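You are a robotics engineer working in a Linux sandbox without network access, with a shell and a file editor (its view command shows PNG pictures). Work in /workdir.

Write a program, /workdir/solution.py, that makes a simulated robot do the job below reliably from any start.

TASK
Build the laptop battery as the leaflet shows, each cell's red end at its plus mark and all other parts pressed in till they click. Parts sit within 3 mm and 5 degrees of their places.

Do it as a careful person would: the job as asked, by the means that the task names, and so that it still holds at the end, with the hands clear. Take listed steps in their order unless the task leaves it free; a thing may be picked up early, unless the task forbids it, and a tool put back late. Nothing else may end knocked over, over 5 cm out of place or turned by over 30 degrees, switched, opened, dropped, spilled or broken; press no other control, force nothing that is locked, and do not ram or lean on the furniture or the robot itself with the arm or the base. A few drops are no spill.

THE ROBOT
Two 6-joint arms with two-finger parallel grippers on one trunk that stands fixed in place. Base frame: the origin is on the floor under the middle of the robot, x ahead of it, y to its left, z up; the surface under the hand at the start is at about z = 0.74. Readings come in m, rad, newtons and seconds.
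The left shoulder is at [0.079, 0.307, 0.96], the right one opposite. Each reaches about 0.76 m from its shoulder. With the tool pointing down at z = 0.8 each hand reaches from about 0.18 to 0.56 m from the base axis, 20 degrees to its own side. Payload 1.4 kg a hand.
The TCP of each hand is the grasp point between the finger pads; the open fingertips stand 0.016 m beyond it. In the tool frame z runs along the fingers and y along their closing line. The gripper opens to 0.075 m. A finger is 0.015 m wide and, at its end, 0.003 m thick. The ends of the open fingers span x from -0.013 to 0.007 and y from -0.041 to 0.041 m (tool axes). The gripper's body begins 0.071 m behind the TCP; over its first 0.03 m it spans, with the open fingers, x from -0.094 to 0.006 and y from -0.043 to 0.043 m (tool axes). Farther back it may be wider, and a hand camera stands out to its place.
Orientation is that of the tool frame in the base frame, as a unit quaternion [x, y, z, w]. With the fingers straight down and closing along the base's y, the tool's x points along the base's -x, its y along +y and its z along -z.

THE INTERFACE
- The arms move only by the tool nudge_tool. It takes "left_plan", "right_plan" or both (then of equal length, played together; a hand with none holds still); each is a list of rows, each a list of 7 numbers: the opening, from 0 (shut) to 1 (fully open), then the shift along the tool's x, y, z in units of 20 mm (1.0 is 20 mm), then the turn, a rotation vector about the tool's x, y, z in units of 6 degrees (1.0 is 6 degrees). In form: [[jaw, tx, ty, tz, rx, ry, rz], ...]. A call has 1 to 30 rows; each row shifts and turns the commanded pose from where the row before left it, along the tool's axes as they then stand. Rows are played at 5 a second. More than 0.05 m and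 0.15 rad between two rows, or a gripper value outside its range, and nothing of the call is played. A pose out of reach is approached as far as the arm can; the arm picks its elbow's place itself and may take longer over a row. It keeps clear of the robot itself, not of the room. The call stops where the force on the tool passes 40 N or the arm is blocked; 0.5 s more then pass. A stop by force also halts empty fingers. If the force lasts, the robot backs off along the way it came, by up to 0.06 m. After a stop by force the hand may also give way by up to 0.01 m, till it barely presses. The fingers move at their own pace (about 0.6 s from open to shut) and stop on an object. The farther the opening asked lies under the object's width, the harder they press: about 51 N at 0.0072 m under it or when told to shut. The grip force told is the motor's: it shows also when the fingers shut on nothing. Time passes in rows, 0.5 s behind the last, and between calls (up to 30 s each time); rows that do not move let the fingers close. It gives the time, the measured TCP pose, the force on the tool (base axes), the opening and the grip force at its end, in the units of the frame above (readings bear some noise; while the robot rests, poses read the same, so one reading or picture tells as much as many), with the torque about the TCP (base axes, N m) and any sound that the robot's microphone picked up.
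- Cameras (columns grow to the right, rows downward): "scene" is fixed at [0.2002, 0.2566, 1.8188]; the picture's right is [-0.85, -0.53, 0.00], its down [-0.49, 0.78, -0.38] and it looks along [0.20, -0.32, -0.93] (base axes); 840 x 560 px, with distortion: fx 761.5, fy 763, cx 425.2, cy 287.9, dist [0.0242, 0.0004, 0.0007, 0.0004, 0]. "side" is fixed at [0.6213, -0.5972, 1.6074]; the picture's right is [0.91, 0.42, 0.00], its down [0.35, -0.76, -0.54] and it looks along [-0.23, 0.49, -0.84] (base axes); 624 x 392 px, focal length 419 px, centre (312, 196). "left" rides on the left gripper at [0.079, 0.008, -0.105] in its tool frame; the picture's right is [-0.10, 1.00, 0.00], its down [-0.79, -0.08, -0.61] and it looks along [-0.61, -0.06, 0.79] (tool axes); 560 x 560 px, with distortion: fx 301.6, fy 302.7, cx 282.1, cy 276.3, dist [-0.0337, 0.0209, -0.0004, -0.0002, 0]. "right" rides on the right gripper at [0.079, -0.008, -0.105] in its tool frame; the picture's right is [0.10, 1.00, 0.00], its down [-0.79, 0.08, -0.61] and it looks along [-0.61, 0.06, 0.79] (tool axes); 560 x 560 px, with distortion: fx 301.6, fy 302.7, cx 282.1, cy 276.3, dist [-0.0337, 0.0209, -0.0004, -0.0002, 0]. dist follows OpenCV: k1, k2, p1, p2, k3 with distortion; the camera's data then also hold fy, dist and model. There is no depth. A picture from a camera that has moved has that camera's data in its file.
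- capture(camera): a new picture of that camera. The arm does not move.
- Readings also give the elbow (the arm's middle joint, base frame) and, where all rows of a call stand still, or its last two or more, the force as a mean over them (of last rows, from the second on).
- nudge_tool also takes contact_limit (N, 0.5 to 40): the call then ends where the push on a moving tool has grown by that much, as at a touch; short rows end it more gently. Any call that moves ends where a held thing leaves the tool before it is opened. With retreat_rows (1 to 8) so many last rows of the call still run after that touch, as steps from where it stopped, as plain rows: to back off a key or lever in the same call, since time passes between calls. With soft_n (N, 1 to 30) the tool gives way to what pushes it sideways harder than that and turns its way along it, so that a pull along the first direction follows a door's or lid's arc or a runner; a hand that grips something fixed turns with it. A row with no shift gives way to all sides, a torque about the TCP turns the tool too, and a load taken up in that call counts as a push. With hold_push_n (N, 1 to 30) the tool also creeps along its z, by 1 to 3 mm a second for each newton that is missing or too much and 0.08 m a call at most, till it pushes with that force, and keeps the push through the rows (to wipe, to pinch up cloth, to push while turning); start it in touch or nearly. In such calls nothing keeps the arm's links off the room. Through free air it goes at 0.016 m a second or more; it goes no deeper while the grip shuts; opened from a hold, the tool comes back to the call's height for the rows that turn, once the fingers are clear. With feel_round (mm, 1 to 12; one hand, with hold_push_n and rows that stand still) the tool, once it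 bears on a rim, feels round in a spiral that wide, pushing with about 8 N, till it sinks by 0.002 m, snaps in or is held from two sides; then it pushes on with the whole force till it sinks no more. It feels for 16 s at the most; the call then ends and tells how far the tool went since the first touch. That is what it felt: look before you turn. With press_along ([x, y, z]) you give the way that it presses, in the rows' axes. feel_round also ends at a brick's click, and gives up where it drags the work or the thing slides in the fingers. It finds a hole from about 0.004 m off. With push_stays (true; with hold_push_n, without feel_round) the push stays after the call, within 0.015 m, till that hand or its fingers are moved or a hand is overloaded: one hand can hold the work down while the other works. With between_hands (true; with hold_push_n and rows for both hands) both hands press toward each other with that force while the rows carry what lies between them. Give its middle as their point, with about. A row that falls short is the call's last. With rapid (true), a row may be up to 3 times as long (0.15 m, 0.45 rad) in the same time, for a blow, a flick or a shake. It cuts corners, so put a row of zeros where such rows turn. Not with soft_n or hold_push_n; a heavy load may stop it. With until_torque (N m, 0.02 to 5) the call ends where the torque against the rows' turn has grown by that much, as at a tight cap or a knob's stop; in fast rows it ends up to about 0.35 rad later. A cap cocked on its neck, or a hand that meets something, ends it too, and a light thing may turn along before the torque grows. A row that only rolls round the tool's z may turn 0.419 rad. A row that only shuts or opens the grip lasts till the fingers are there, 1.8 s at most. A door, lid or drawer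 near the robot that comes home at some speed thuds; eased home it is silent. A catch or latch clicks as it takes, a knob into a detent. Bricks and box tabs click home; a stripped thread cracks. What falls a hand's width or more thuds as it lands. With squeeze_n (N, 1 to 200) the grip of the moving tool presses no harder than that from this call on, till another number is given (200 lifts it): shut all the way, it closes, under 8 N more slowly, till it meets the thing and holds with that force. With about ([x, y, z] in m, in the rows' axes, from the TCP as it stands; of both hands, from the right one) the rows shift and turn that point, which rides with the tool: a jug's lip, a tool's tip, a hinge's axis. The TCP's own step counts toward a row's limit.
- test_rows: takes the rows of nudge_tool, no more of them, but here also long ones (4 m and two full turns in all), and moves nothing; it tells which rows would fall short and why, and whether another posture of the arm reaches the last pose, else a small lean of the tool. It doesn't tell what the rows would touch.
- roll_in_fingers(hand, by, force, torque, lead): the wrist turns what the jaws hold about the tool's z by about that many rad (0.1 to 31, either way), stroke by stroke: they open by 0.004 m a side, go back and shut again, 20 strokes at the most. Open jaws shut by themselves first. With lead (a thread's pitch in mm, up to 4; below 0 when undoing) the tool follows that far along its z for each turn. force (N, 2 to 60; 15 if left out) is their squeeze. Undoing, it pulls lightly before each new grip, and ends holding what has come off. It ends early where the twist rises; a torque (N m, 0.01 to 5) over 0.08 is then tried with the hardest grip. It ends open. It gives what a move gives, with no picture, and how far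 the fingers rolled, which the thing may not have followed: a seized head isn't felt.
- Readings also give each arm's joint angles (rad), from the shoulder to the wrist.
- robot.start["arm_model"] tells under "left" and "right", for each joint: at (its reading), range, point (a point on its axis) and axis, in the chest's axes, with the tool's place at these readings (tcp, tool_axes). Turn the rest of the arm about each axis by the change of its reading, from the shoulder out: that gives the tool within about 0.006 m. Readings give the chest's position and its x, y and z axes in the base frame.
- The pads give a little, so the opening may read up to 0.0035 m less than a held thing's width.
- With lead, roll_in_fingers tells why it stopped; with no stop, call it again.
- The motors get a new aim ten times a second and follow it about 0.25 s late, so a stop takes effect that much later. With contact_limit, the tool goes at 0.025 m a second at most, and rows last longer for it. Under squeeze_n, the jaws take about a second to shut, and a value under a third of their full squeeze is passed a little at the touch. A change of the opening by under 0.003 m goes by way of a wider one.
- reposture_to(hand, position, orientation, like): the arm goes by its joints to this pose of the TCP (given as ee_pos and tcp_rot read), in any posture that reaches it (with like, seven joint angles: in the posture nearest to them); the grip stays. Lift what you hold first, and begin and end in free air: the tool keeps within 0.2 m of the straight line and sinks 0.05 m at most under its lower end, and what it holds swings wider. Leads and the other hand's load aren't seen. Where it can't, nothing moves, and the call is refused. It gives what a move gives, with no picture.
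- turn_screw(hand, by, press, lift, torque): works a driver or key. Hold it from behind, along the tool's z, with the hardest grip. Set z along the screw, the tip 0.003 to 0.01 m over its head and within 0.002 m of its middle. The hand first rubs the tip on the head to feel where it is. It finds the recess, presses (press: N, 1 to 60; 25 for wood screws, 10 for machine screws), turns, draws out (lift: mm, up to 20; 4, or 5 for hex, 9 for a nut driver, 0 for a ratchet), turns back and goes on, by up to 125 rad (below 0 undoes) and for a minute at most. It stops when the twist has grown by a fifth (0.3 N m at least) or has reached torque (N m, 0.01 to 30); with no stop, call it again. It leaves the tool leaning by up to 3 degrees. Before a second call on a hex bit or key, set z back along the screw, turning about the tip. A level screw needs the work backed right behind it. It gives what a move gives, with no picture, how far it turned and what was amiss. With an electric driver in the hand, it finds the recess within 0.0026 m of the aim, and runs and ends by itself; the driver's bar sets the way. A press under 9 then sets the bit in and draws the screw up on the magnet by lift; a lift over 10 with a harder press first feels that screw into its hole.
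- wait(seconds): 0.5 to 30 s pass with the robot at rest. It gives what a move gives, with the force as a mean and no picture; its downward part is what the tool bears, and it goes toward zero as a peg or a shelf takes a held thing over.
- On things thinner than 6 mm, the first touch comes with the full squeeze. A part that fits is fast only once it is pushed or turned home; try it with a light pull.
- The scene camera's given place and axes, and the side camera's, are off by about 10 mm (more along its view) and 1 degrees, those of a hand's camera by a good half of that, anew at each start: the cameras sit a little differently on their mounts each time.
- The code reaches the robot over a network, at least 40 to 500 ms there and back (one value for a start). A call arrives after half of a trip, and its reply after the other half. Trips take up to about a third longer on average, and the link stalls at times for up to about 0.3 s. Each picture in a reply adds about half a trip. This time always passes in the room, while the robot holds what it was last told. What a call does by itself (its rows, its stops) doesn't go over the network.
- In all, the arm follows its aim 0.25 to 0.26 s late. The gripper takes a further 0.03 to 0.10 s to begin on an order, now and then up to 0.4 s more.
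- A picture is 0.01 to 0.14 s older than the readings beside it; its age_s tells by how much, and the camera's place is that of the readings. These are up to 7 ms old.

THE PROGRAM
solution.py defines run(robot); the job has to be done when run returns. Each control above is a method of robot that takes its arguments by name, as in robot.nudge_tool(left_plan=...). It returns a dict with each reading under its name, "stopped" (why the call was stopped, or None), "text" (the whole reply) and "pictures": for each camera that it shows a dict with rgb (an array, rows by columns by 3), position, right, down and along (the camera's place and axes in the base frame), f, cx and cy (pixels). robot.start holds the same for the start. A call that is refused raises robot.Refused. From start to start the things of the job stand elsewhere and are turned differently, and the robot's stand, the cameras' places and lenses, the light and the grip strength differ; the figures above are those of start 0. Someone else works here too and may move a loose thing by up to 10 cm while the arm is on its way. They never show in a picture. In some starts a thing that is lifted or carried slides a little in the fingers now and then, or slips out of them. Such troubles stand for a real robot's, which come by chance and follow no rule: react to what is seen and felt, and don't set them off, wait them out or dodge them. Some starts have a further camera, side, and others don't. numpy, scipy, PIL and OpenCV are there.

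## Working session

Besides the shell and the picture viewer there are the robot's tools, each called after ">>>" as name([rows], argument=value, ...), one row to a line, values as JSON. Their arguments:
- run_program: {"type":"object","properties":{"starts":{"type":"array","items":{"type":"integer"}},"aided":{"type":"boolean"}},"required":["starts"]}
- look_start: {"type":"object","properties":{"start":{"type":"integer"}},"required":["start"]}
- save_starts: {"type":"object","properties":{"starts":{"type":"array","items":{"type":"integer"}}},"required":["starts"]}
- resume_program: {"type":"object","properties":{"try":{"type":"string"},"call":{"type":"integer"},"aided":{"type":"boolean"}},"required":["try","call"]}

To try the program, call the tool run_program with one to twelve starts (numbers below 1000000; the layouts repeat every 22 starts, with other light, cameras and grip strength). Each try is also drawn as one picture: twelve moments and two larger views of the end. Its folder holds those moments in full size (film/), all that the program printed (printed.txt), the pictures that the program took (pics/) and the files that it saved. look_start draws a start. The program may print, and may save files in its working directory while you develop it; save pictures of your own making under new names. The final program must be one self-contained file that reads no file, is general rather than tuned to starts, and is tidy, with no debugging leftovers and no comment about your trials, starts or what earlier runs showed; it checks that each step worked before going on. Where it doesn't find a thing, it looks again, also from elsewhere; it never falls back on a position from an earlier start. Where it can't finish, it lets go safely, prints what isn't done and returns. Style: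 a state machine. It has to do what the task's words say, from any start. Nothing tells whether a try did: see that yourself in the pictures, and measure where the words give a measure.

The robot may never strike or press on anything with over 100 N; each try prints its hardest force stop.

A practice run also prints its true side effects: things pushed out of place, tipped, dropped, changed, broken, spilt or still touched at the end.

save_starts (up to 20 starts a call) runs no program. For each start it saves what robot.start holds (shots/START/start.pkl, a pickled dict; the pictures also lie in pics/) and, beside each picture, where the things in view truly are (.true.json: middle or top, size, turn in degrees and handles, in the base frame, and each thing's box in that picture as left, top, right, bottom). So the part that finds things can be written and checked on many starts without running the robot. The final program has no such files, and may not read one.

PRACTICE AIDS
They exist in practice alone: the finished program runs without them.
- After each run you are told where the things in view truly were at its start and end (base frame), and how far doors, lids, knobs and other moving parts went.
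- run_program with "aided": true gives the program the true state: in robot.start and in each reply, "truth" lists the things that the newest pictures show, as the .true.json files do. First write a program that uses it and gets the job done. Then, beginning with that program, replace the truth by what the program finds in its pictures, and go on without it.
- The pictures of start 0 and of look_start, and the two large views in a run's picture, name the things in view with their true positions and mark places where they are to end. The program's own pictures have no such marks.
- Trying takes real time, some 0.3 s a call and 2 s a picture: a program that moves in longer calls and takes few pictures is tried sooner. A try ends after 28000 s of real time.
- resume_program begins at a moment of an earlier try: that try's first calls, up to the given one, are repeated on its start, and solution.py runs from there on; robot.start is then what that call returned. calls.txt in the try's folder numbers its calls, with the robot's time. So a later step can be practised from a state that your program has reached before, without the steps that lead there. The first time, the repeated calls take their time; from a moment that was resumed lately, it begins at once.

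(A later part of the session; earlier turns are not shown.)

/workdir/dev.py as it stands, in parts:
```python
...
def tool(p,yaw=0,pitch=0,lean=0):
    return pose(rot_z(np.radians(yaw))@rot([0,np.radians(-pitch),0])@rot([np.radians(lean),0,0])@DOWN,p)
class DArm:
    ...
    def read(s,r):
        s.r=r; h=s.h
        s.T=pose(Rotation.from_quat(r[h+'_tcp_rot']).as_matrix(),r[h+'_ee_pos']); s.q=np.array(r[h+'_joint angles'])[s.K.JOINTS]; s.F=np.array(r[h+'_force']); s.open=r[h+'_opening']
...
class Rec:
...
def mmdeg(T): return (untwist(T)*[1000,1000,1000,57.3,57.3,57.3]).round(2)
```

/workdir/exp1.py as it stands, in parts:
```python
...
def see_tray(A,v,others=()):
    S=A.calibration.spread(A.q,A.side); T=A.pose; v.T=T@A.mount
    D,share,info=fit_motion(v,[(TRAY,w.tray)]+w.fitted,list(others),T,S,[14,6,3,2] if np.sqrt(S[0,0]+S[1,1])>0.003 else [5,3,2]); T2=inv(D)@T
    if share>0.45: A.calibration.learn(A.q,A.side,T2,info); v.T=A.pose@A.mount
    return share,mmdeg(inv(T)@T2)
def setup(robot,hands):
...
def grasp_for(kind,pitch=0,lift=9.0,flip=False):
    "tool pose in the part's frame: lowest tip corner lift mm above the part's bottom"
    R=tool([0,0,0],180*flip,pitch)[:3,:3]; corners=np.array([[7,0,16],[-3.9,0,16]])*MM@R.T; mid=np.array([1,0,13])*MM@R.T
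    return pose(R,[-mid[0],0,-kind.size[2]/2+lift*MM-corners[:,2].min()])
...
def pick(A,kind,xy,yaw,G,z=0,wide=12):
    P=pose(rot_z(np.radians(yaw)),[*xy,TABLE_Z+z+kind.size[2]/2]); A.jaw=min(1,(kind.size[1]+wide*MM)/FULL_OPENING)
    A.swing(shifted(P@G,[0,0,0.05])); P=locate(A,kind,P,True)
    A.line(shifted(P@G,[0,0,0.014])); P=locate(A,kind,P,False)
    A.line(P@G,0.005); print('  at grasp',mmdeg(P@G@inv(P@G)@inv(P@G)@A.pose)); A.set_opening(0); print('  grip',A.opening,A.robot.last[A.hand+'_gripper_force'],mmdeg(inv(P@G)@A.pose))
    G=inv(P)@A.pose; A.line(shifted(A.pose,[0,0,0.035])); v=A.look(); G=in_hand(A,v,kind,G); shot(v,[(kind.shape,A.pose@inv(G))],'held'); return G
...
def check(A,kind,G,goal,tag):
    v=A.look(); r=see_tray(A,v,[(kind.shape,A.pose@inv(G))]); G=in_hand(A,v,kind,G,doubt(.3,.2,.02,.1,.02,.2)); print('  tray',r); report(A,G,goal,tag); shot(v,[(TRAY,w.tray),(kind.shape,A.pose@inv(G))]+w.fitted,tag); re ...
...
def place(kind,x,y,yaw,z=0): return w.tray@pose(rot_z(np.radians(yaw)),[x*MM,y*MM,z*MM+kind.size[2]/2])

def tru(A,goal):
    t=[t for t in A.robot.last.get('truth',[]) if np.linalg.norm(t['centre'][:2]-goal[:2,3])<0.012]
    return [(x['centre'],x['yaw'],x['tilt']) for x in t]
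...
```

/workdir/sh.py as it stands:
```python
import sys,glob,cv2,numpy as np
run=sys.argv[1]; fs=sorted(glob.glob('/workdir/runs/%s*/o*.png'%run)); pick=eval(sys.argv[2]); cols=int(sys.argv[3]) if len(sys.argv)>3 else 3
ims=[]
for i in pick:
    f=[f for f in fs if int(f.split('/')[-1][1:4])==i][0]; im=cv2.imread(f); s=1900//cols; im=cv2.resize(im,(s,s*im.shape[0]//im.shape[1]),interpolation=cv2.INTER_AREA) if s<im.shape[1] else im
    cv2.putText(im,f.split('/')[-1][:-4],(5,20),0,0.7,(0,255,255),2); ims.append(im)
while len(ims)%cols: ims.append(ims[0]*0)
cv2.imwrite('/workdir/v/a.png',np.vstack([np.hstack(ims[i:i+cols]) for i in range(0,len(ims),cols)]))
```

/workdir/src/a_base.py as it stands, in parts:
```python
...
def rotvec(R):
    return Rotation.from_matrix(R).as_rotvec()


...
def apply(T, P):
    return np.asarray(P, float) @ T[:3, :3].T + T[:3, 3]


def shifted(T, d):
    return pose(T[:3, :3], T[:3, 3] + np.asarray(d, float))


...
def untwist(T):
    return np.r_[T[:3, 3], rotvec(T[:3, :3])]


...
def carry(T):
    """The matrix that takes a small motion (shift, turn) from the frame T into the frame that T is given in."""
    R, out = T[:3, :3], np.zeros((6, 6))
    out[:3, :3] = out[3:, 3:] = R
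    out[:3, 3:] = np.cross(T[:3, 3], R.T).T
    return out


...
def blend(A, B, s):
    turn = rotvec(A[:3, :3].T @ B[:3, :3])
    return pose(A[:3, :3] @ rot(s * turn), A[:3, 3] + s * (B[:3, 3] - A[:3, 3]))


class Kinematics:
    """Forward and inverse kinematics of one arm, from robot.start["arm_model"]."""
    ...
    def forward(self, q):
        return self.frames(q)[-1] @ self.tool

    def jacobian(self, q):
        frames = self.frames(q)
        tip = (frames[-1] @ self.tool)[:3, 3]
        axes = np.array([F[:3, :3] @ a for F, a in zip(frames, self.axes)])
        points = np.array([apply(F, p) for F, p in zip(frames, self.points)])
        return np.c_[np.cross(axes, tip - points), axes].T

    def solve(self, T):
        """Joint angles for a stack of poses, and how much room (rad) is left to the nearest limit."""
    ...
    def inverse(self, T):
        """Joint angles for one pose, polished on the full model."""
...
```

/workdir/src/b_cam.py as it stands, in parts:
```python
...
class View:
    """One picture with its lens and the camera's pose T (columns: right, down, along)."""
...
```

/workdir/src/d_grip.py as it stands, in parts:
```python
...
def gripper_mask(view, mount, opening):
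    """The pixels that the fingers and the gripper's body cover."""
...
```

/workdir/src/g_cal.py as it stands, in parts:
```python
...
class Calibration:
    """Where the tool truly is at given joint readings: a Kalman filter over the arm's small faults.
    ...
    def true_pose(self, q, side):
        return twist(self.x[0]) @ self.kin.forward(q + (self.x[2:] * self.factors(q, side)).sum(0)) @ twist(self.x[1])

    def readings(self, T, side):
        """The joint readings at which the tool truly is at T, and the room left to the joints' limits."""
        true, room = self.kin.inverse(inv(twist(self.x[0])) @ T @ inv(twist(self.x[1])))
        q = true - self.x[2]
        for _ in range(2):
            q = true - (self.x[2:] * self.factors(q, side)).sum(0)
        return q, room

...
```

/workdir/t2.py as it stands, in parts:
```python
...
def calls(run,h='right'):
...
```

```bash
cd /workdir; export OMP_NUM_THREADS=1
cat > src/h_arm.py <<'E'


class Friction:
    """How far the joints rest from their aims: a Kalman filter.

    For each joint an offset and a friction, both with a part that goes with the load; and a shift of the
    whole aim that wanders with the way commanded."""

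    GUESS = np.array([[0, -2, -1, -1, 0, 0], [0, 0, 0, 0, 0, 0], [3.8, 7, 6, 6, 5, 4.8], [0, 1.2, 0.8, 0, 0, 0]]) * 1e-3
    PRIOR = np.array([[1, 2, 2, 1.5, 1, 1], [0, 0.3, 0.3, 1, 1, 0], [1, 2, 2, 1.5, 1, 1], [0, 0.3, 0.3, 1, 1, 0]]) * 1e-3
    SCATTER = np.array([1.0, 2.8, 2.0, 1.4, 2.0, 2.2]) * 1e-3
    WANDER, RANGE = 1.3 * MM, 25 * MM

    def __init__(self, calibration):
        self.kin, self.load = calibration.kin, calibration.load
        self.x = np.r_[self.GUESS.ravel(), np.zeros(3)]
        self.P = np.diag(np.r_[self.PRIOR.ravel(), [self.WANDER] * 3] ** 2)

    def slope(self, q, way):
        load = self.load(q)
        return np.hstack([np.diag(f) for f in (np.ones(6), load, way, way * abs(load))]
                         + [-np.linalg.inv(self.kin.jacobian(q))[:, :3]])

    def lead(self, q, way):
        return self.slope(q, way) @ self.x

    def travel(self, distance):
        keep = np.r_[np.ones(24), [math.exp(-distance / self.RANGE)] * 3]
        self.x *= keep
        self.P = self.P * np.outer(keep, keep) + np.diag(1 - keep ** 2) * self.WANDER ** 2

    def learn(self, q, aim, way):
        """Take in where the joints came to rest; way is 0 for those that were not drawn along."""
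        k = way != 0
        H = self.slope(q, way)[k]
        S = H @ self.P @ H.T + np.diag(self.SCATTER[k] ** 2)
        miss = (aim - q)[k] - H @ self.x
        if k.any() and miss @ np.linalg.solve(S, miss) < 30:
            gain = self.P @ H.T @ np.linalg.inv(S)
            self.x += gain @ miss
            self.P -= gain @ S @ gain.T


# ---------------------------------------------------------------- the arms

class Jolt(Exception):
    """The robot stopped a move by itself."""


class Arm:
    """One arm. Its poses are true poses of the tool; calibration and friction turn them into rows."""

    STIFFNESS = np.array([80.0, 80.0, 80.0, 12.0, 12.0, 12.0])

    def __init__(self, robot, hand):
        start = robot.start
        self.robot, self.hand = robot, hand
        self.kin = Kinematics(start["arm_model"][hand], pose(np.array(start["chest axes"]).T, start["chest position"]))
        self.calibration = Calibration(self.kin)
        self.friction = Friction(self.calibration)
        self.told_mount = inv(self.kin.tool) @ View(start["pictures"][hand]).told
        self.mount = self.told_mount
        self.q, self.side, self.way = self.kin.at.copy(), np.zeros(6), np.zeros(6)
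        self.command = self.kin.tool.copy()
        self.jaw, self.opening = 1.0, start[hand + "_opening"]
        self.force, self.sounds = np.zeros(3), []

    @property
    def pose(self):
        return self.calibration.true_pose(self.q, self.side)

    def _take(self, q):
        self.side = np.clip(self.side + (q - self.q) / 0.003, -1, 1)
        self.q = q

    def _read(self, reply):
        """Take in a reply; place, orientation and joint angles together give finer angles than each alone."""
        q = np.array(reply[self.hand + "_joint angles"])[Kinematics.JOINTS]
        T = self.kin.forward(q)
        turn = Rotation.from_quat(reply[self.hand + "_tcp_rot"]).as_matrix() @ T[:3, :3].T
        weights = 1 / np.array([0.04 * MM] * 3 + [0.0007] * 3)
        J = self.kin.jacobian(q) * weights[:, None]
        miss = np.r_[reply[self.hand + "_ee_pos"] - T[:3, 3], rotvec(turn)] * weights
        self._take(q + np.linalg.solve(J.T @ J + np.eye(6) / 0.0004 ** 2, J.T @ miss))
        self.opening, self.force = reply[self.hand + "_opening"], np.array(reply[self.hand + "_force"])
        self.sounds += [reply["heard"]] if reply.get("heard") else []

    def look(self):
        view = View(self.robot.capture(camera=self.hand)["pictures"][self.hand])
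        self._take(self.kin.inverse(view.told @ inv(self.told_mount))[0])
        view.T, view.hidden = self.pose @ self.mount, gripper_mask(view, self.mount, self.opening)
        return view

    def _rows_to(self, aim):
        start, goal, rows = self.command, self.kin.forward(aim), []
        distance, angle = gap(start, goal)
        count = max(1, math.ceil(max(distance / 0.045, angle / 0.14)))
        for k in range(count):
            T = blend(start, goal, (k + 1) / count)
            T[:3, 3] = np.round(T[:3, 3], 4)
            step = untwist(inv(self.command) @ T)
            rows.append([self.jaw] + (step[:3] / 0.02).tolist() + (step[3:] / (6 * DEGREE)).tolist())
            self.command = T
        self.friction.travel(distance)
        return rows

    def _send(self, rows):
        for first in range(0, len(rows), 30):
            reply = self.robot.nudge_tool(**{self.hand + "_plan": rows[first:first + 30]})
            self._read(reply)
            if reply["stopped"]:
                self.let_be()
                raise Jolt(reply["stopped"])

    def let_be(self):
        """Set the command to where the tool is."""
        T = self.kin.forward(self.q)
        T[:3, 3] = np.round(T[:3, 3], 4)
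        self._read(self.robot.reposture_to(hand=self.hand, position=T[:3, 3].tolist(),
                                           orientation=Rotation.from_matrix(T[:3, :3]).as_quat().tolist()))
        self.command, self.way = T, np.zeros(6)

    def play(self, goals, pushes=None):
        """Pass through these joint readings, leading each joint by its friction; pushes are forces to exert there."""
        start, at, rows = self.q, self.q, []
        drawn, turned = np.zeros(6), self.q
        for k, q in enumerate(goals):
            moves = abs(q - at) > 0.0007
            turned = np.where(moves & (np.sign(q - at) != drawn), at, turned)
            drawn, at = np.where(moves, np.sign(q - at), drawn), np.where(moves, q, at)
            self.way = np.where(drawn != 0, drawn, 0.6 * self.way)
            aim = q + self.friction.lead(q, self.way)
            if pushes is not None:
                aim += self.kin.jacobian(q)[:3].T @ pushes[k] / self.STIFFNESS
            rows += self._rows_to(np.clip(aim, self.kin.low + 0.01, self.kin.high - 0.01))
        self._send(rows + [[self.jaw] + [0.0] * 6] * (1 + (abs(goals[-1] - start).max() > 0.15)))
        if pushes is None:
            self.friction.learn(self.q, self.kin.inverse(self.command)[0], drawn * ((self.q - turned) * drawn > 0.002))

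    def joints(self, poses):
        """The joint readings along a way of true poses."""
        q, side, out = self.q, self.side, []
        for T in poses:
            side = np.clip(side + (self.calibration.readings(T, side)[0] - q) / 0.003, -1, 1)
            q = self.calibration.readings(T, side)[0]
            out.append(q)
        return out

    def line(self, T, step=0.008, push=None):
        """A straight move that eases out; with push, it ends exerting that force and may meet things."""
        start = self.pose
        distance, angle = gap(start, T)
        count = math.ceil(max(distance / step, angle / 0.08)) + 1
        shares = [min(1.0, (k + 1) / max(count - 0.6, 1)) for k in range(count)]
        pushes = None if push is None else [np.zeros(3)] * (count - 1) + [np.asarray(push, float)]
        self.play(self.joints([blend(start, T, s) for s in shares]), pushes)

    def swing(self, T, step=0.035):
        """A move by the joints that eases in and out."""
        goal = self.joints([T])[0]
        distance, angle = gap(self.pose, T)
        count = math.ceil(max(distance / step, angle / 0.12, abs(goal - self.q).max() / 0.12)) + 2
        speeds = np.minimum(np.minimum(np.arange(1, count + 1) / 2, np.arange(count, 0, -1) ** 2 / 6), 1)
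        self.play([self.q + s * (goal - self.q) for s in np.cumsum(speeds) / speeds.sum()])

    def settle(self, T, allowed, point=(0.0, 0.0, TIP), tries=4):
        """Bring a point of the tool to its place at T, within the allowed shifts and turns (base axes).

        The wrist alone is finer than the whole arm, so it is used where it will do."""
        for attempt in range(tries + 1):
            now = self.pose
            miss = np.r_[apply(T, point) - apply(now, point), rotvec(T[:3, :3] @ now[:3, :3].T)] / allowed
            if abs(miss).max() < 1 or attempt == tries:
                return abs(miss).max() < 1
            J = carry(pose(None, now[:3, 3] - apply(now, point))) @ self.kin.jacobian(self.q) / allowed[:, None]
            step = np.r_[np.zeros(3), np.linalg.lstsq(J[:, 3:], miss, rcond=None)[0]]
            if abs(miss - J @ step).max() > 0.9:
                step = np.linalg.solve(J, miss)
            self.play([self.q + step])

    def set_opening(self, opening):
        self.jaw = float(np.clip(opening / FULL_OPENING, 0, 1))
        self._send([[self.jaw] + [0.0] * 6] * 2)
E
cat > t3.py <<'E'
exec(open('t2.py').read().split("if __name__")[0])
np.set_printoptions(precision=2)
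F=None
for run in ('011','010','009','008','007','006'):
    try: K,C=calls(run)
    except Exception as e: print(run,e); continue
    F=F or Friction(Calibration(K)); E=[]
    for a,c in zip(C,C[1:]):
        F.travel(sum(gap(K.forward(x),K.forward(y))[0] for x,y in zip(c['aims'],c['aims'][1:])))
        if abs(c['F'][2])>2.5 or c['z']<0.783: continue
        dq=c['qj']-a['qj']; way=np.sign(dq)*(abs(dq)>0.004); E.append(np.where(way!=0,c['aims'][-1]-c['qj']-F.lead(c['qj'],way),np.nan)); F.learn(c['qj'],c['aims'][-1],way)
    print(run,len(E),np.nanstd(E,0)*1e3,F.load(C[-1]['qj'])); print(F.x[:24].reshape(4,6)*1e3)
E
python t3.py
```

```text
011 221 [3.11 6.35 9.01 5.57 2.26 3.83] [ 0.    7.26  4.68  0.34 -0.08 -0.  ]
[[ 0.97 -0.82 -1.68 -0.59  0.34  0.68]
 [ 0.   -0.16 -0.03  0.4  -1.13  0.  ]
 [ 3.89  4.58  6.06  6.31  4.98  5.04]
 [ 0.    1.26  0.55 -0.48  0.26  0.  ]]
010 130 [ 2.7   7.64 12.89  8.09  3.2   2.64] [ 0.   11.99  4.71  0.14 -0.03 -0.  ]
[[ 0.77 -0.89 -2.05 -0.59  0.04  0.69]
 [ 0.   -0.12 -0.02  0.33 -1.6   0.  ]
 [ 3.74  5.99  5.74  6.5   4.78  5.12]
 [ 0.    1.05  0.5  -0.44  0.66  0.  ]]
009 20 [2.79 4.   6.56 5.42 2.11 2.92] [ 0.   10.22  4.56  0.23 -0.01  0.  ]
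[[ 0.78 -0.75 -1.98 -0.53  0.06  0.74]
 [ 0.   -0.15 -0.03  0.48 -1.6   0.  ]
 [ 3.81  5.91  5.71  6.59  4.81  5.21]
 [ 0.    1.06  0.5  -0.61  0.67  0.  ]]
008 list index out of range
007 list index out of range
006 list index out of range
```

```bash
cd /workdir; python - <<'E'
s=open('src/h_arm.py').read()
s=s.replace("[[0, -2, -1, -1, 0, 0], [0, 0, 0, 0, 0, 0], [3.8, 7, 6, 6, 5, 4.8], [0, 1.2, 0.8, 0, 0, 0]]","[[0, -1, -1.5, -0.5, 0, 0], [0, -0.1, 0, 0, 0, 0], [3.8, 6, 5.8, 6.3, 4.8, 5], [0, 1.05, 0.5, 0, 0, 0]]")
open('src/h_arm.py','w').write(s)
E
cat > exp2.py <<'E'
exec(open('/workdir/exp1.py').read())
FINE=np.r_[0.5*MM,0.5*MM,1.2*MM,0.7*DEGREE,0.7*DEGREE,0.3*DEGREE]
def report(A,G,goal,tag):
    print('  ',tag,mmdeg(inv(goal)@A.pose@inv(G)),A.force,A.sounds or '',*tru(A,goal)); A.sounds=[]
def hold(A,T,f,n=2): A.play(A.joints([T])*n,[np.array([0,0,-f])]*n)
def height(A,G,goal): return (A.pose@inv(G))[2,3]-goal[2,3]
def rub(A,G,goal,axis,reach=1.5*MM,weight=2.5):
    "slide on the rim along axis until it sinks"
    landed=height(A,G,goal); T=A.pose; off=lambda:((A.pose@inv(G))[:3,3]-goal[:3,3])@axis
    first=-np.sign(off()); f=0.6
    for s in (first,-first):
        for _ in range(8):
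            aim=shifted(goal,axis*s*reach+UP*(landed-0.001))@G
            A.play(A.joints([blend(A.pose,aim,k) for k in (0.5,1)]),[axis*s*f*k-UP*weight for k in (0.7,1)]); report(A,G,goal,'rub %.1f'%(s*f))
            if height(A,G,goal)<landed-1.8*MM: return True
            if s*off()>reach: break
            f+=0.5
        f=max(0.6,f-0.5)
    return False
def land(A,G,goal,rim,off=(0,0,0)):
    g=shifted(goal,off); A.line(shifted(g@G,[0,0,rim+2.5*MM]),0.004); report(A,G,goal,'over'); n=A.robot.n
    A.settle(shifted(g@G,[0,0,rim+2.0*MM]),FINE,inv(G)[:3,3],3); report(A,G,goal,'settled %d'%(A.robot.n-n))
    A.line(shifted(g@G,[0,0,rim-4*MM]),0.003,push=(0,0,0)); report(A,G,goal,'landed'); return height(A,G,goal)<rim-1.8*MM
E
cat > solution.py <<'E'
exec(open('/workdir/exp2.py').read())
def run(robot):
    robot=Rec(robot); A,=setup(robot,['right']); rim=8.15*MM
    print('GAUGE'); k=GAUGE; G=pick(A,k,(.392,-.277),-4,grasp_for(k)); goal=place(k,26.7,-51.6,90); X=np.array([1.,0,0])
    A.swing(shifted(goal@G,[0,0,0.03])); G=check(A,k,G,goal,'high')
    for dx in (2,-2,1.5,-1.5,0,0,0):
        A.line(shifted(goal@G,[0,0,0.018])); see_tray(A,A.look(),[(k.shape,A.pose@inv(G))]); print('dx',dx)
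        if not land(A,G,goal,rim,X*dx*MM): rub(A,G,goal,X)
    for cycle in range(3):
        if height(A,G,goal)>rim-0.002: break
        A.line(goal@G,0.002,push=(0,0,0)); report(A,G,goal,'down')
        for f in (2,4,6,8,10,12,14,17,20,14,8,4,2,0,-2,-4,-6,-9,-12):
            hold(A,goal@G,f); report(A,G,goal,'push %d'%f)
            if height(A,G,goal)>0.003: break
E
```

```text
(no output)
```

>>> run_program(starts=[0], aided=true)

```text
start 0: the program ran to its end; ended at 161 s after 126 calls; force stops 0; side effects: bp gauge is still touched; picture: runs/014_start0/film.png
truly, at the start (base frame, m): green cell middle [0.304, 0.064, 0.749], turned 171.0 degrees; green cell middle [0.314, -0.044, 0.749], turned -85.0 degrees; green cell middle [0.434, 0.125, 0.753], turned -90.0 degrees; green cell middle [0.476, 0.125, 0.753], turned -90.0 degrees; green cell middle [0.518, 0.125, 0.753], turned -90.0 degrees; green cell middle [0.683, 0.191, 0.749], turned 89.0 degrees; orange contact plate middle [0.373, -0.202, 0.749], turned 42.0 degrees; orange contact plate middle [0.392, -0.037, 0.749], turned 162.0 degrees; orange contact plate middle [0.542, -0.192, 0.749], turned 68.0 degrees; orange contact plate middle [0.317, -0.175, 0.749], turned 106.0 degrees; green protection board middle [0.506, -0.289, 0.748], turned 63.0 degrees; white connector block middle [0.528, -0.008, 0.749], turned -97.0 degrees; blue charge gauge middle [0.392, -0.277, 0.748], turned -4.0 degrees; yellow heat sensor middle [0.507, 0.188, 0.748], turned -55.0 degrees; black battery lid middle [0.594, -0.05, 0.749], turned -87.0 degrees; red locking tab middle [0.287, -0.219, 0.748], turned 129.0 degrees
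truly, at the end (base frame, m): green cell middle [0.304, 0.064, 0.749], turned 171.0 degrees; green cell middle [0.314, -0.044, 0.749], turned -85.0 degrees; green cell middle [0.434, 0.125, 0.753], turned -90.0 degrees; green cell middle [0.476, 0.125, 0.753], turned -90.0 degrees; green cell middle [0.518, 0.125, 0.753], turned -90.0 degrees; green cell middle [0.683, 0.191, 0.749], turned 89.0 degrees; orange contact plate middle [0.373, -0.202, 0.749], turned 42.0 degrees; orange contact plate middle [0.392, -0.037, 0.749], turned 162.0 degrees; orange contact plate middle [0.542, -0.192, 0.749], turned 68.0 degrees; orange contact plate middle [0.317, -0.175, 0.749], turned 106.0 degrees; green protection board middle [0.506, -0.289, 0.748], turned 63.0 degrees; white connector block middle [0.528, -0.008, 0.749], turned -97.0 degrees; blue charge gauge middle [0.482, -0.152, 0.762], turned 90.0 degrees; yellow heat sensor middle [0.507, 0.188, 0.748], turned -55.0 degrees; black battery lid middle [0.594, -0.05, 0.749], turned -87.0 degrees; red locking tab middle [0.287, -0.219, 0.748], turned 129.0 degrees
[ 0.9  0.2 14.5]  ([0.481, -0.152, 0.758], 90.0, 1)
   push 14 [-0.23 -0.39 -1.86 -0.1   0.04  0.02] [-0.5 -0.9  9.9]  ([0.481, -0.152, 0.758], 90.0, 1)
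   push 8 [-0.38 -0.38 -1.4  -0.11  0.08  0.02] [-0.8 -0.9  4.1] ['snap'] ([0.481, -0.152, 0.758], 90.0, 1)
   push 4 [-0.41 -0.71 -0.9  -0.18  0.09 -0.  ] [1.  0.  3.3] ['pop'] ([0.481, -0.152, 0.758], 90.0, 1)
   push 2 [-0.35 -0.82 -0.54 -0.18  0.1   0.  ] [-1.2  0.1  0.9] ['snap'] ([0.481, -0.152, 0.758], 90.0, 1)
   push 0 [-0.68 -0.64  0.68 -0.    0.17 -0.  ] [ 1.2 -0.1 -0.4] ['pop'] ([0.48, -0.152, 0.76], 90.0, 1)
   push -2 [ 0.03 -1.83  4.29 -0.49 -0.03 -0.  ] [ 1.4  0.6 -0.6]  ([0.481, -0.152, 0.763], 90.0, 1)
   down [-0.34 -1.16  0.86 -0.31  0.02  0.  ] [ 1.  -0.3  1.1]  ([0.48, -0.152, 0.759], 90.0, 1)
   push 2 [-0.18 -0.78  0.31 -0.22  0.02  0.02] [-0.9 -0.1  2.6]  ([0.48, -0.152, 0.758], 90.0, 1)
   push 4 [-0.21 -0.78 -0.28 -0.18  0.   -0.01] [-0.3 -0.5  4. ] ['snap'] ([0.481, -0.152, 0.758], 90.0, 1)
   push 6 [ 0.09 -0.71 -0.56 -0.17  0.    0.03] [ 0.4 -1.1  4.9] ['pop'] ([0.481, -0.152, 0.758], 90.0, 1)
   push 8 [-0.02 -0.78 -0.46 -0.18 -0.01  0.  ] [ 0.6 -0.1  4. ]  ([0.481, -0.152, 0.758], 90.0, 1)
   push 10 [ 0.14 -0.88 -0.75 -0.18 -0.11  0.  ] [1.7 1.2 6.6]  ([0.481, -0.152, 0.758], 90.0, 1)
   push 12 [ 0.34 -0.57 -0.9  -0.12 -0.12  0.04] [ 0.  -0.5  7.4]  ([0.481, -0.152, 0.758], 90.0, 1)
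   push 14 [ 0.06 -0.62 -1.46 -0.09 -0.1  -0.02] [0.5 0.5 9. ]  ([0.481, -0.152, 0.758], 90.0, 1)
   push 17 [ 0.2  -0.15 -2.08 -0.01 -0.05  0.03] [-0.3 -0.9 11.7]  ([0.481, -0.152, 0.758], 90.0, 1)
   push 20 [ 0.12 -0.36 -2.44 -0.01 -0.12 -0.02] [ 0.4 -1.3 15.2]  ([0.481, -0.152, 0.758], 90.0, 1)
   push 14 [ 0.25 -0.62 -1.89 -0.03 -0.1   0.01] [-1.4 -0.2  9.8]  ([0.481, -0.152, 0.758], 90.0, 1)
   push 8 [ 0.11 -0.28 -1.91 -0.11 -0.08  0.04] [1.8 1.1 6.9]  ([0.481, -0.152, 0.758], 90.0, 1)
   push 4 [-0.12 -0.7  -0.91 -0.2  -0.08  0.  ] [0.9 0.1 0.2] ['snap'] ([0.481, -0.152, 0.758], 90.0, 1)
   push 2 [-0.08 -0.8  -0.48 -0.21 -0.01  0.03] [-0.5 -1.2  0.8] ['pop'] ([0.481, -0.152, 0.759], 90.0, 1)
   push 0 [-0.32 -0.4   0.09 -0.07  0.06  0.02] [-0.3 -1.  -1.5]  ([0.481, -0.152, 0.759], 90.0, 1)
   push -2 [-0.16 -1.03  0.98 -0.16  0.05  0.01] [-0.3  1.7 -0.6]  ([0.481, -0.152, 0.76], 90.0, 1)
   push -4 [-0.66 -1.46  1.04 -0.31  0.29  0.03] [ 0.   0.6 -0.3]  ([0.481, -0.152, 0.76], 90.0, 1)
   push -6 [-0.21 -2.54  3.47 -0.62  0.14  0.04] [ 1.9  1.  -1.3]  ([0.482, -0.152, 0.762], 90.0, 1)
```

```bash
cd /workdir; head -c 11500 runs/014*/printed.txt | cut -c1-170
```

```text
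swing miss [-0.3   0.42 -0.91 -0.12  0.13  0.16] (0.8963503649635036, array([ 2.27,  0.01,  0.47,  0.67, -0.62, -0.94]))
swing miss [ 0.48 -1.21 -0.41  0.17 -0.02 -0.  ] (0.7855072463768116, array([ 0.15, -0.97,  0.73, -0.99, -0.66, -0.05]))
swing miss [-1.21 -0.39  0.98 -0.19  0.   -0.34] (0.6749633967789166, array([-0.4 , -0.78,  0.46,  0.42,  0.14, -0.12]))
swing miss [ 0.06  0.35  1.13  0.11  0.08 -0.1 ] (0.7731958762886598, array([ 1.16, -0.08, -0.99, -0.33,  0.43, -0.27]))
swing miss [-0.09  0.03  0.71  0.14  0.06 -0.11] (0.849445324881141, array([ 1.19,  1.21, -1.09,  0.  ,  0.38, -0.08]))
swing miss [-0.04  0.7  -2.22  0.05 -0.01 -0.3 ] (0.7670196671709532, array([ 1.1 ,  0.25, -0.58, -0.21,  0.07, -0.03]))
GAUGE
  locate 0.95 [ 389.8 -274.9  748.5] -4.0
  locate 0.9 [ 389.8 -274.8  748.5] -4.6
  at grasp [-0.89  1.23  0.08 -0.21  0.13 -0.13]
  grip 0.006 51.6 [-0.07  0.9   1.08 -0.11  0.33 -0.13]
  in hand 0.97 [-0.12  0.85  0.   -0.05  0.    0.01]
  in hand 0.79 [-0.02 -0.43  0.    0.01  0.    0.11]
  tray (0.7621951219512195, array([ 0.33, -0.2 ,  0.05, -0.15,  0.23,  0.06]))
   high [-1.1   1.01 28.22  0.23  0.31 -0.17] [-1.6 -0.9  0.1]  ([0.48, -0.153, 0.786], 90.0, 0)
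dx 2
   over [ 0.62 -4.49 13.06 -0.35 -0.29  0.13] [-1.  -0.5 -0.1]  ([0.484, -0.15, 0.77], 90.0, 1)
   settled 1 [ 0.33 -2.17 10.4  -0.1  -0.16 -0.17] [1.5 0.2 0.1]  ([0.481, -0.151, 0.768], 90.0, 0)
   landed [-0.63 -1.31  4.06  0.21  0.15  0.23] [-0.1 -0.5  1.2]  ([0.481, -0.152, 0.762], 90.0, 0)
dx -2
   over [-0.62  1.61 10.49 -0.15 -0.05 -0.11] [0.6 0.6 0.4]  ([0.478, -0.152, 0.768], 90.0, 0)
   settled 1 [-0.41  1.79 10.52 -0.03 -0.16  0.15] [-1.2 -0.8  1.3]  ([0.478, -0.152, 0.768], 90.0, 0)
   landed [-0.08  1.16  8.62 -0.31 -0.18  0.11] [-0.8 -0.6  2.7]  ([0.479, -0.151, 0.766], 90.0, 0)
   rub 0.6 [-0.55  0.43  8.26  0.06  0.02 -0.05] [-1.6 -0.9  1.7]  ([0.479, -0.151, 0.766], 90.0, 0)
   rub 1.1 [-0.7  -0.68  8.33  0.23  0.07 -0.07] [-3.1 -1.4  2.7]  ([0.48, -0.151, 0.766], 90.0, 0)
   rub 1.6 [-0.34 -3.    2.89 -0.17  0.11  0.23] [-0.2 -0.1  1.5]  ([0.483, -0.152, 0.761], 90.0, 0)
dx 1.5
   over [ 1.07 -3.23 12.5  -0.35 -0.26  0.01] [-0.8 -1.5  1.1]  ([0.483, -0.15, 0.77], 90.0, 1)
   settled 3 [-0.73 -0.43 10.52  0.11 -0.    0.02] [ 1.2  1.2 -1.1]  ([0.48, -0.152, 0.768], 90.0, 0)
   landed [-0.02 -2.02  7.56 -0.22 -0.14  0.03] [-0.2 -1.7  1.4]  ([0.482, -0.151, 0.765], 90.0, 0)
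   rub -0.6 [-0.53  0.34  2.52 -0.22 -0.2  -0.11] [ 2.4 -0.1 -0.2]  ([0.48, -0.152, 0.76], 90.0, 1)
dx -1.5
   over [-1.4   3.83  9.45  0.14  0.07  0.08] [ 0.8 -0.1  0. ]  ([0.476, -0.153, 0.767], 90.0, 0)
   settled 3 [-0.01  1.27  9.37 -0.38 -0.34 -0.02] [-0.7 -0.4  0. ]  ([0.478, -0.151, 0.767], 90.0, 1)
   landed [ 0.54  0.23  8.37 -0.29 -0.22 -0.  ] [-2.6 -0.8  3.4]  ([0.479, -0.15, 0.766], 90.0, 1)
   rub 0.6 [ 0.14 -0.28  8.24  0.14 -0.03 -0.07] [-2.6 -1.4  2.5]  ([0.479, -0.15, 0.766], 90.0, 0)
   rub 1.1 [-0.31 -3.64  5.87 -0.15 -0.11 -0.04] [-0.8  0.5  0.2]  ([0.483, -0.151, 0.763], 90.0, 0)
dx 0
   over [-0.15  0.59 11.1  -0.01 -0.11  0.01] [-0.6 -0.7 -0.2]  ([0.479, -0.151, 0.769], 90.0, 1)
   settled 3 [-0.45  0.52 10.66  0.01 -0.18 -0.06] [-0.2 -0.8 -0.5]  ([0.478, -0.151, 0.768], 90.0, 0)
   landed [-0.42  0.51  7.97  0.01 -0.03  0.  ] [-2.5 -0.3  4. ]  ([0.479, -0.151, 0.766], 90.0, 0)
   rub 0.6 [-0.76 -0.26  7.88  0.4   0.16 -0.03] [-2.  -0.9  2.8]  ([0.479, -0.151, 0.766], 90.0, 0)
   rub 1.1 [-0.43 -0.6   7.47  0.09  0.05  0.01] [1.  1.3 1.4]  ([0.48, -0.151, 0.766], 90.0, 0)
   rub 1.6 [ 0.78 -3.67  4.77 -0.52 -0.22 -0.02] [-2.7 -0.9  2. ]  ([0.483, -0.15, 0.763], 90.0, 1)
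dx 0
   over [-0.62  0.17 11.95 -0.21 -0.04  0.04] [-0.2 -0.9  1. ]  ([0.479, -0.152, 0.769], 90.0, 1)
   settled 3 [ 0.17 -0.35 11.27  0.28 -0.12 -0.03] [-1.6 -0.4  0. ]  ([0.479, -0.15, 0.769], 90.0, 0)
   landed [ 0.39 -1.38  5.03 -0.18 -0.16  0.01] [0.2 0.5 0.3]  ([0.48, -0.151, 0.763], 90.0, 1)
dx 0
   over [-0.65 -0.24 10.57 -0.04  0.15  0.02] [-0.9 -0.2  0. ]  ([0.48, -0.152, 0.769], 90.0, 1)
   settled 1 [-0.17 -0.45 10.66 -0.03  0.02 -0.01] [-2.  -0.6  0. ]  ([0.48, -0.151, 0.769], 90.0, 1)
   landed [ 0.37 -1.07  6.06 -0.34 -0.2  -0.01] [-0.3 -0.6  0.8]  ([0.48, -0.151, 0.764], 90.0, 1)
   down [ 0.25 -1.04  2.15 -0.38 -0.11 -0.02] [0.4 0.  0.8]  ([0.48, -0.152, 0.76], 90.0, 1)
   push 2 [ 0.13 -1.12 -0.32  0.08  0.06 -0.01] [-2.5 -1.6  2.8]  ([0.481, -0.152, 0.758], 90.0, 1)
   push 4 [ 0.14 -0.62 -1.15 -0.08 -0.04  0.  ] [2.1 0.7 1.1] ['snap'] ([0.481, -0.152, 0.758], 90.0, 1)
   push 6 [-0.28 -0.14 -1.35 -0.03 -0.06 -0.03] [0.2 0.5 3. ]  ([0.481, -0.152, 0.758], 90.0, 1)
   push 8 [ 0.22 -0.44 -1.53 -0.13 -0.1   0.02] [ 2.4 -0.3  5.3] ['pop'] ([0.481, -0.152, 0.758], 90.0, 1)
   push 10 [ 0.12 -0.35 -1.78 -0.13 -0.12 -0.01] [2.2 1.4 5.9] ['snap'] ([0.481, -0.152, 0.758], 90.0, 1)
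   push 12 [ 0.39 -0.25 -1.91 -0.1  -0.14  0.03] [ 0.7 -0.2  7.6] ['pop'] ([0.481, -0.152, 0.758], 90.0, 1)
   push 14 [ 0.2  -0.12 -2.27 -0.07 -0.15 -0.01] [2.2 0.8 9.4]  ([0.481, -0.152, 0.758], 90.0, 1)
   push 17 [ 0.42 -0.25 -2.49 -0.09 -0.15  0.02] [ 0.7 -0.2 13.1]  ([0.481, -0.152, 0.758], 90.0, 1)
   push 20 [ 0.14 -0.15 -2.77 -0.03 -0.22 -0.04] [ 1.8  0.2 14.2]  ([0.481, -0.152, 0.758], 90.0, 1)
   push 14 [ 0.11  0.18 -2.5  -0.1  -0.21 -0.02] [ 2.1  0.7 10.3]  ([0.481, -0.152, 0.758], 90.0, 1)
   push 8 [ 0.37 -0.16 -1.68 -0.2  -0.22  0.  ] [0.1 0.7 3.7] ['snap'] ([0.481, -0.152, 0.758], 90.0, 1)
   push 4 [ 0.04 -0.56 -1.11 -0.15 -0.15 -0.03] [-0.7 -0.8  2.3] ['pop'] ([0.481, -0.152, 0.758], 90.0, 1)
   push 2 [-0.17 -0.56 -0.42 -0.19  0.01 -0.  ] [ 0.4 -0.3 -0.1] ['snap'] ([0.481, -0.152, 0.758], 90.0, 1)
   push 0 [-0.01 -0.78 -0.26 -0.24  0.    0.01] [-0.3 -1.2 -0.1]  ([0.481, -0.152, 0.758], 90.0, 1)
   push -2 [-0.24 -0.83  0.48 -0.15  0.04 -0.01] [-0.5 -0.4 -0.7]  ([0.481, -0.152, 0.759], 90.0, 1)
   push -4 [-0.41 -0.96  1.05 -0.16  0.13 -0.01] [ 1.7 -0.4 -0.1]  ([0.481, -0.152, 0.759], 90.0, 1)
   push -6 [-0.7  -2.99  4.23 -0.75  0.29  0.01] [ 0.1  0.1 -1.1]  ([0.482, -0.152, 0.763], 90.0, 1)
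   down [-1.13 -1.17  0.97 -0.52  0.24  0.  ] [ 0.9 -0.2  0.7] ['pop'] ([0.48, -0.152, 0.759], 90.0, 1)
   push 2 [-1.11 -0.94 -0.14 -0.4   0.21 -0.01] [-2.3 -0.1  2.2] ['snap'] ([0.481, -0.152, 0.758], 90.0, 1)
   push 4 [-0.61 -1.15 -0.66 -0.25  0.22  0.02] [ 1.6 -0.6  4.1] ['pop'] ([0.481, -0.152, 0.758], 90.0, 1)
   push 6 [-0.48 -0.86 -0.38 -0.14  0.14 -0.01] [ 0.6 -0.3  4.1]  ([0.481, -0.152, 0.758], 90.0, 1)
   push 8 [-0.15 -0.73 -0.84 -0.21  0.1   0.04] [3.5 0.7 5.5]  ([0.481, -0.152, 0.758], 90.0, 1)
   push 10 [-0.28 -0.69 -0.99 -0.19  0.09 -0.02] [-0.8 -0.4  6.1]  ([0.481, -0.152, 0.758], 90.0, 1)
   push 12 [-0.46 -0.63 -1.27 -0.18  0.1   0.  ] [2.3 1.4 9.3]  ([0.481, -0.152, 0.758], 90.0, 1)
   push 14 [-0.38 -0.4  -1.58 -0.11  0.06 -0.  ] [ 0.4  0.6 10. ]  ([0.481, -0.152, 0.758], 90.0, 1)
   push 17 [-0.01 -0.35 -1.87 -0.1   0.03  0.04] [ 0.5  0.8 12.7]  ([0.481, -0.152, 0.758], 90.0, 1)
   push 20 [-0.43 -0.25 -2.38 -0.06  0.04 -0.02] [ 0.9  0.2 14.5]  ([0.481, -0.152, 0.758], 90.0, 1)
   push 14 [-0.23 -0.39 -1.86 -0.1   0.04  0.02] [-0.5 -0.9  9.9]  ([0.481, -0.152, 0.758], 90.0, 1)
   push 8 [-0.38 -0.38 -1.4  -0.11  0.08  0.02] [-0.8 -0.9  4.1] ['snap'] ([0.481, -0.152, 0.758], 90.0, 1)
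   push 4 [-0.41 -0.71 -0.9  -0.18  0.09 -0.  ] [1.  0.  3.3] ['pop'] ([0.481, -0.152, 0.758], 90.0, 1)
   push 2 [-0.35 -0.82 -0.54 -0.18  0.1   0.  ] [-1.2  0.1  0.9] ['snap'] ([0.481, -0.152, 0.758], 90.0, 1)
   push 0 [-0.68 -0.64  0.68 -0.    0.17 -0.  ] [ 1.2 -0.1 -0.4] ['pop'] ([0.48, -0.152, 0.76], 90.0, 1)
   push -2 [ 0.03 -1.83  4.29 -0.49 -0.03 -0.  ] [ 1.4  0.6 -0.6]  ([0.481, -0.152, 0.763], 90.0, 1)
   down [-0.34 -1.16  0.86 -0.31  0.02  0.  ] [ 1.  -0.3  1.1]  ([0.48, -0.152, 0.759], 90.0, 1)
   push 2 [-0.18 -0.78  0.31 -0.22  0.02  0.02] [-0.9 -0.1  2.6]  ([0.48, -0.152, 0.758], 90.0, 1)
   push 4 [-0.21 -0.78 -0.28 -0.18  0.   -0.01] [-0.3 -0.5  4. ] ['snap'] ([0.481, -0.152, 0.758], 90.0, 1)
   push 6 [ 0.09 -0.71 -0.56 -0.17  0.    0.03] [ 0.4 -1.1  4.9] ['pop'] ([0.481, -0.152, 0.758], 90.0, 1)
   push 8 [-0.02 -0.78 -0.46 -0.18 -0.01  0.  ] [ 0.6 -0.1  4. ]  ([0.481, -0.152, 0.758], 90.0, 1)
   push 10 [ 0.14 -0.88 -0.75 -0.18 -0.11  0.  ] [1.7 1.2 6.6]  ([0.481, -0.152, 0.758], 90.0, 1)
   push 12 [ 0.34 -0.57 -0.9  -0.12 -0.12  0.04] [ 0.  -0.5  7.4]  ([0.481, -0.152, 0.758], 90.0, 1)
   push 14 [ 0.06 -0.62 -1.46 -0.09 -0.1  -0.02] [0.5 0.5 9. ]  ([0.481, -0.152, 0.758], 90.0, 1)
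   push 17 [ 0.2  -0.15 -2.08 -0.01 -0.05  0.03] [-0.3 -0.9 11.7]  ([0.481, -0.152, 0.758], 90.0, 1)
   push 20 [ 0.12 -0.36 -2.44 -0.01 -0.12 -0.02] [ 0.4 -1.3 15.2]  ([0.481, -0.152, 0.758], 90.0, 1)
   push 14 [ 0.25 -0.62 -1.89 -0.03 -0.1   0.01] [-1.4 -0.2  9.8]  ([0.481, -0.152, 0.758], 90.0, 1)
   push 8 [ 0.11 -0.28 -1.91 -0.11 -0.08  0.04] [1.8 1.1 6.9]  ([0.481, -0.152, 0.758], 90.0, 1)
   push 4 [-0.12 -0.7  -0.91 -0.2  -0.08  0.  ] [0.9 0.1 0.2] ['snap'] ([0.481, -0.152, 0.758], 90.0, 1)
   push 2 [-0.08 -0.8  -0.48 -0.21 -0.01  0.03] [-0.5 -1.2  0.8] ['pop'] ([0.481, -0.152, 0.759], 90.0, 1)
   push 0 [-0.32 -0.4   0.09 -0.07  0.06  0.02] [-0.3 -1.  -1.5]  ([0.481, -0.152, 0.759], 90.0, 1)
   push -2 [-0.16 -1.03  0.98 -0.16  0.05  0.01] [-0.3  1.7 -0.6]  ([0.481, -0.152, 0.76], 90.0, 1)
   push -4 [-0.66 -1.46  1.04 -0.31  0.29  0.03] [ 0.   0.6 -0.3]  ([0.481, -0.152, 0.76], 90.0, 1)
   push -6 [-0.21 -2.54  3.47 -0.62  0.14  0.04] [ 1.9  1.  -1.3]  ([0.482, -0.152, 0.762], 90.0, 1)
```

```bash
cd /workdir; export OMP_NUM_THREADS=1; ls runs/010*/ runs/014*/ | head -60; python sh.py 010 "[4,12,17,18]" 2
```

```text
runs/010_start0/:
calls.txt
film
film.png
o001_locate.png
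o002_locate.png
o003_held.png
o004_high.png
o005_mid.png
o006_low.png
o007_locate.png
o008_locate.png
o009_held.png
o010_high.png
o011_mid.png
o012_low.png
o013_locate.png
o014_locate.png
o015_held.png
o016_high.png
o017_mid.png
o018_low.png
pics
printed.txt
rec.pkl
solution.py

runs/014_start0/:
calls.txt
film
film.png
o001_locate.png
o002_locate.png
o003_held.png
o004_high.png
pics
printed.txt
rec.pkl
solution.py
```

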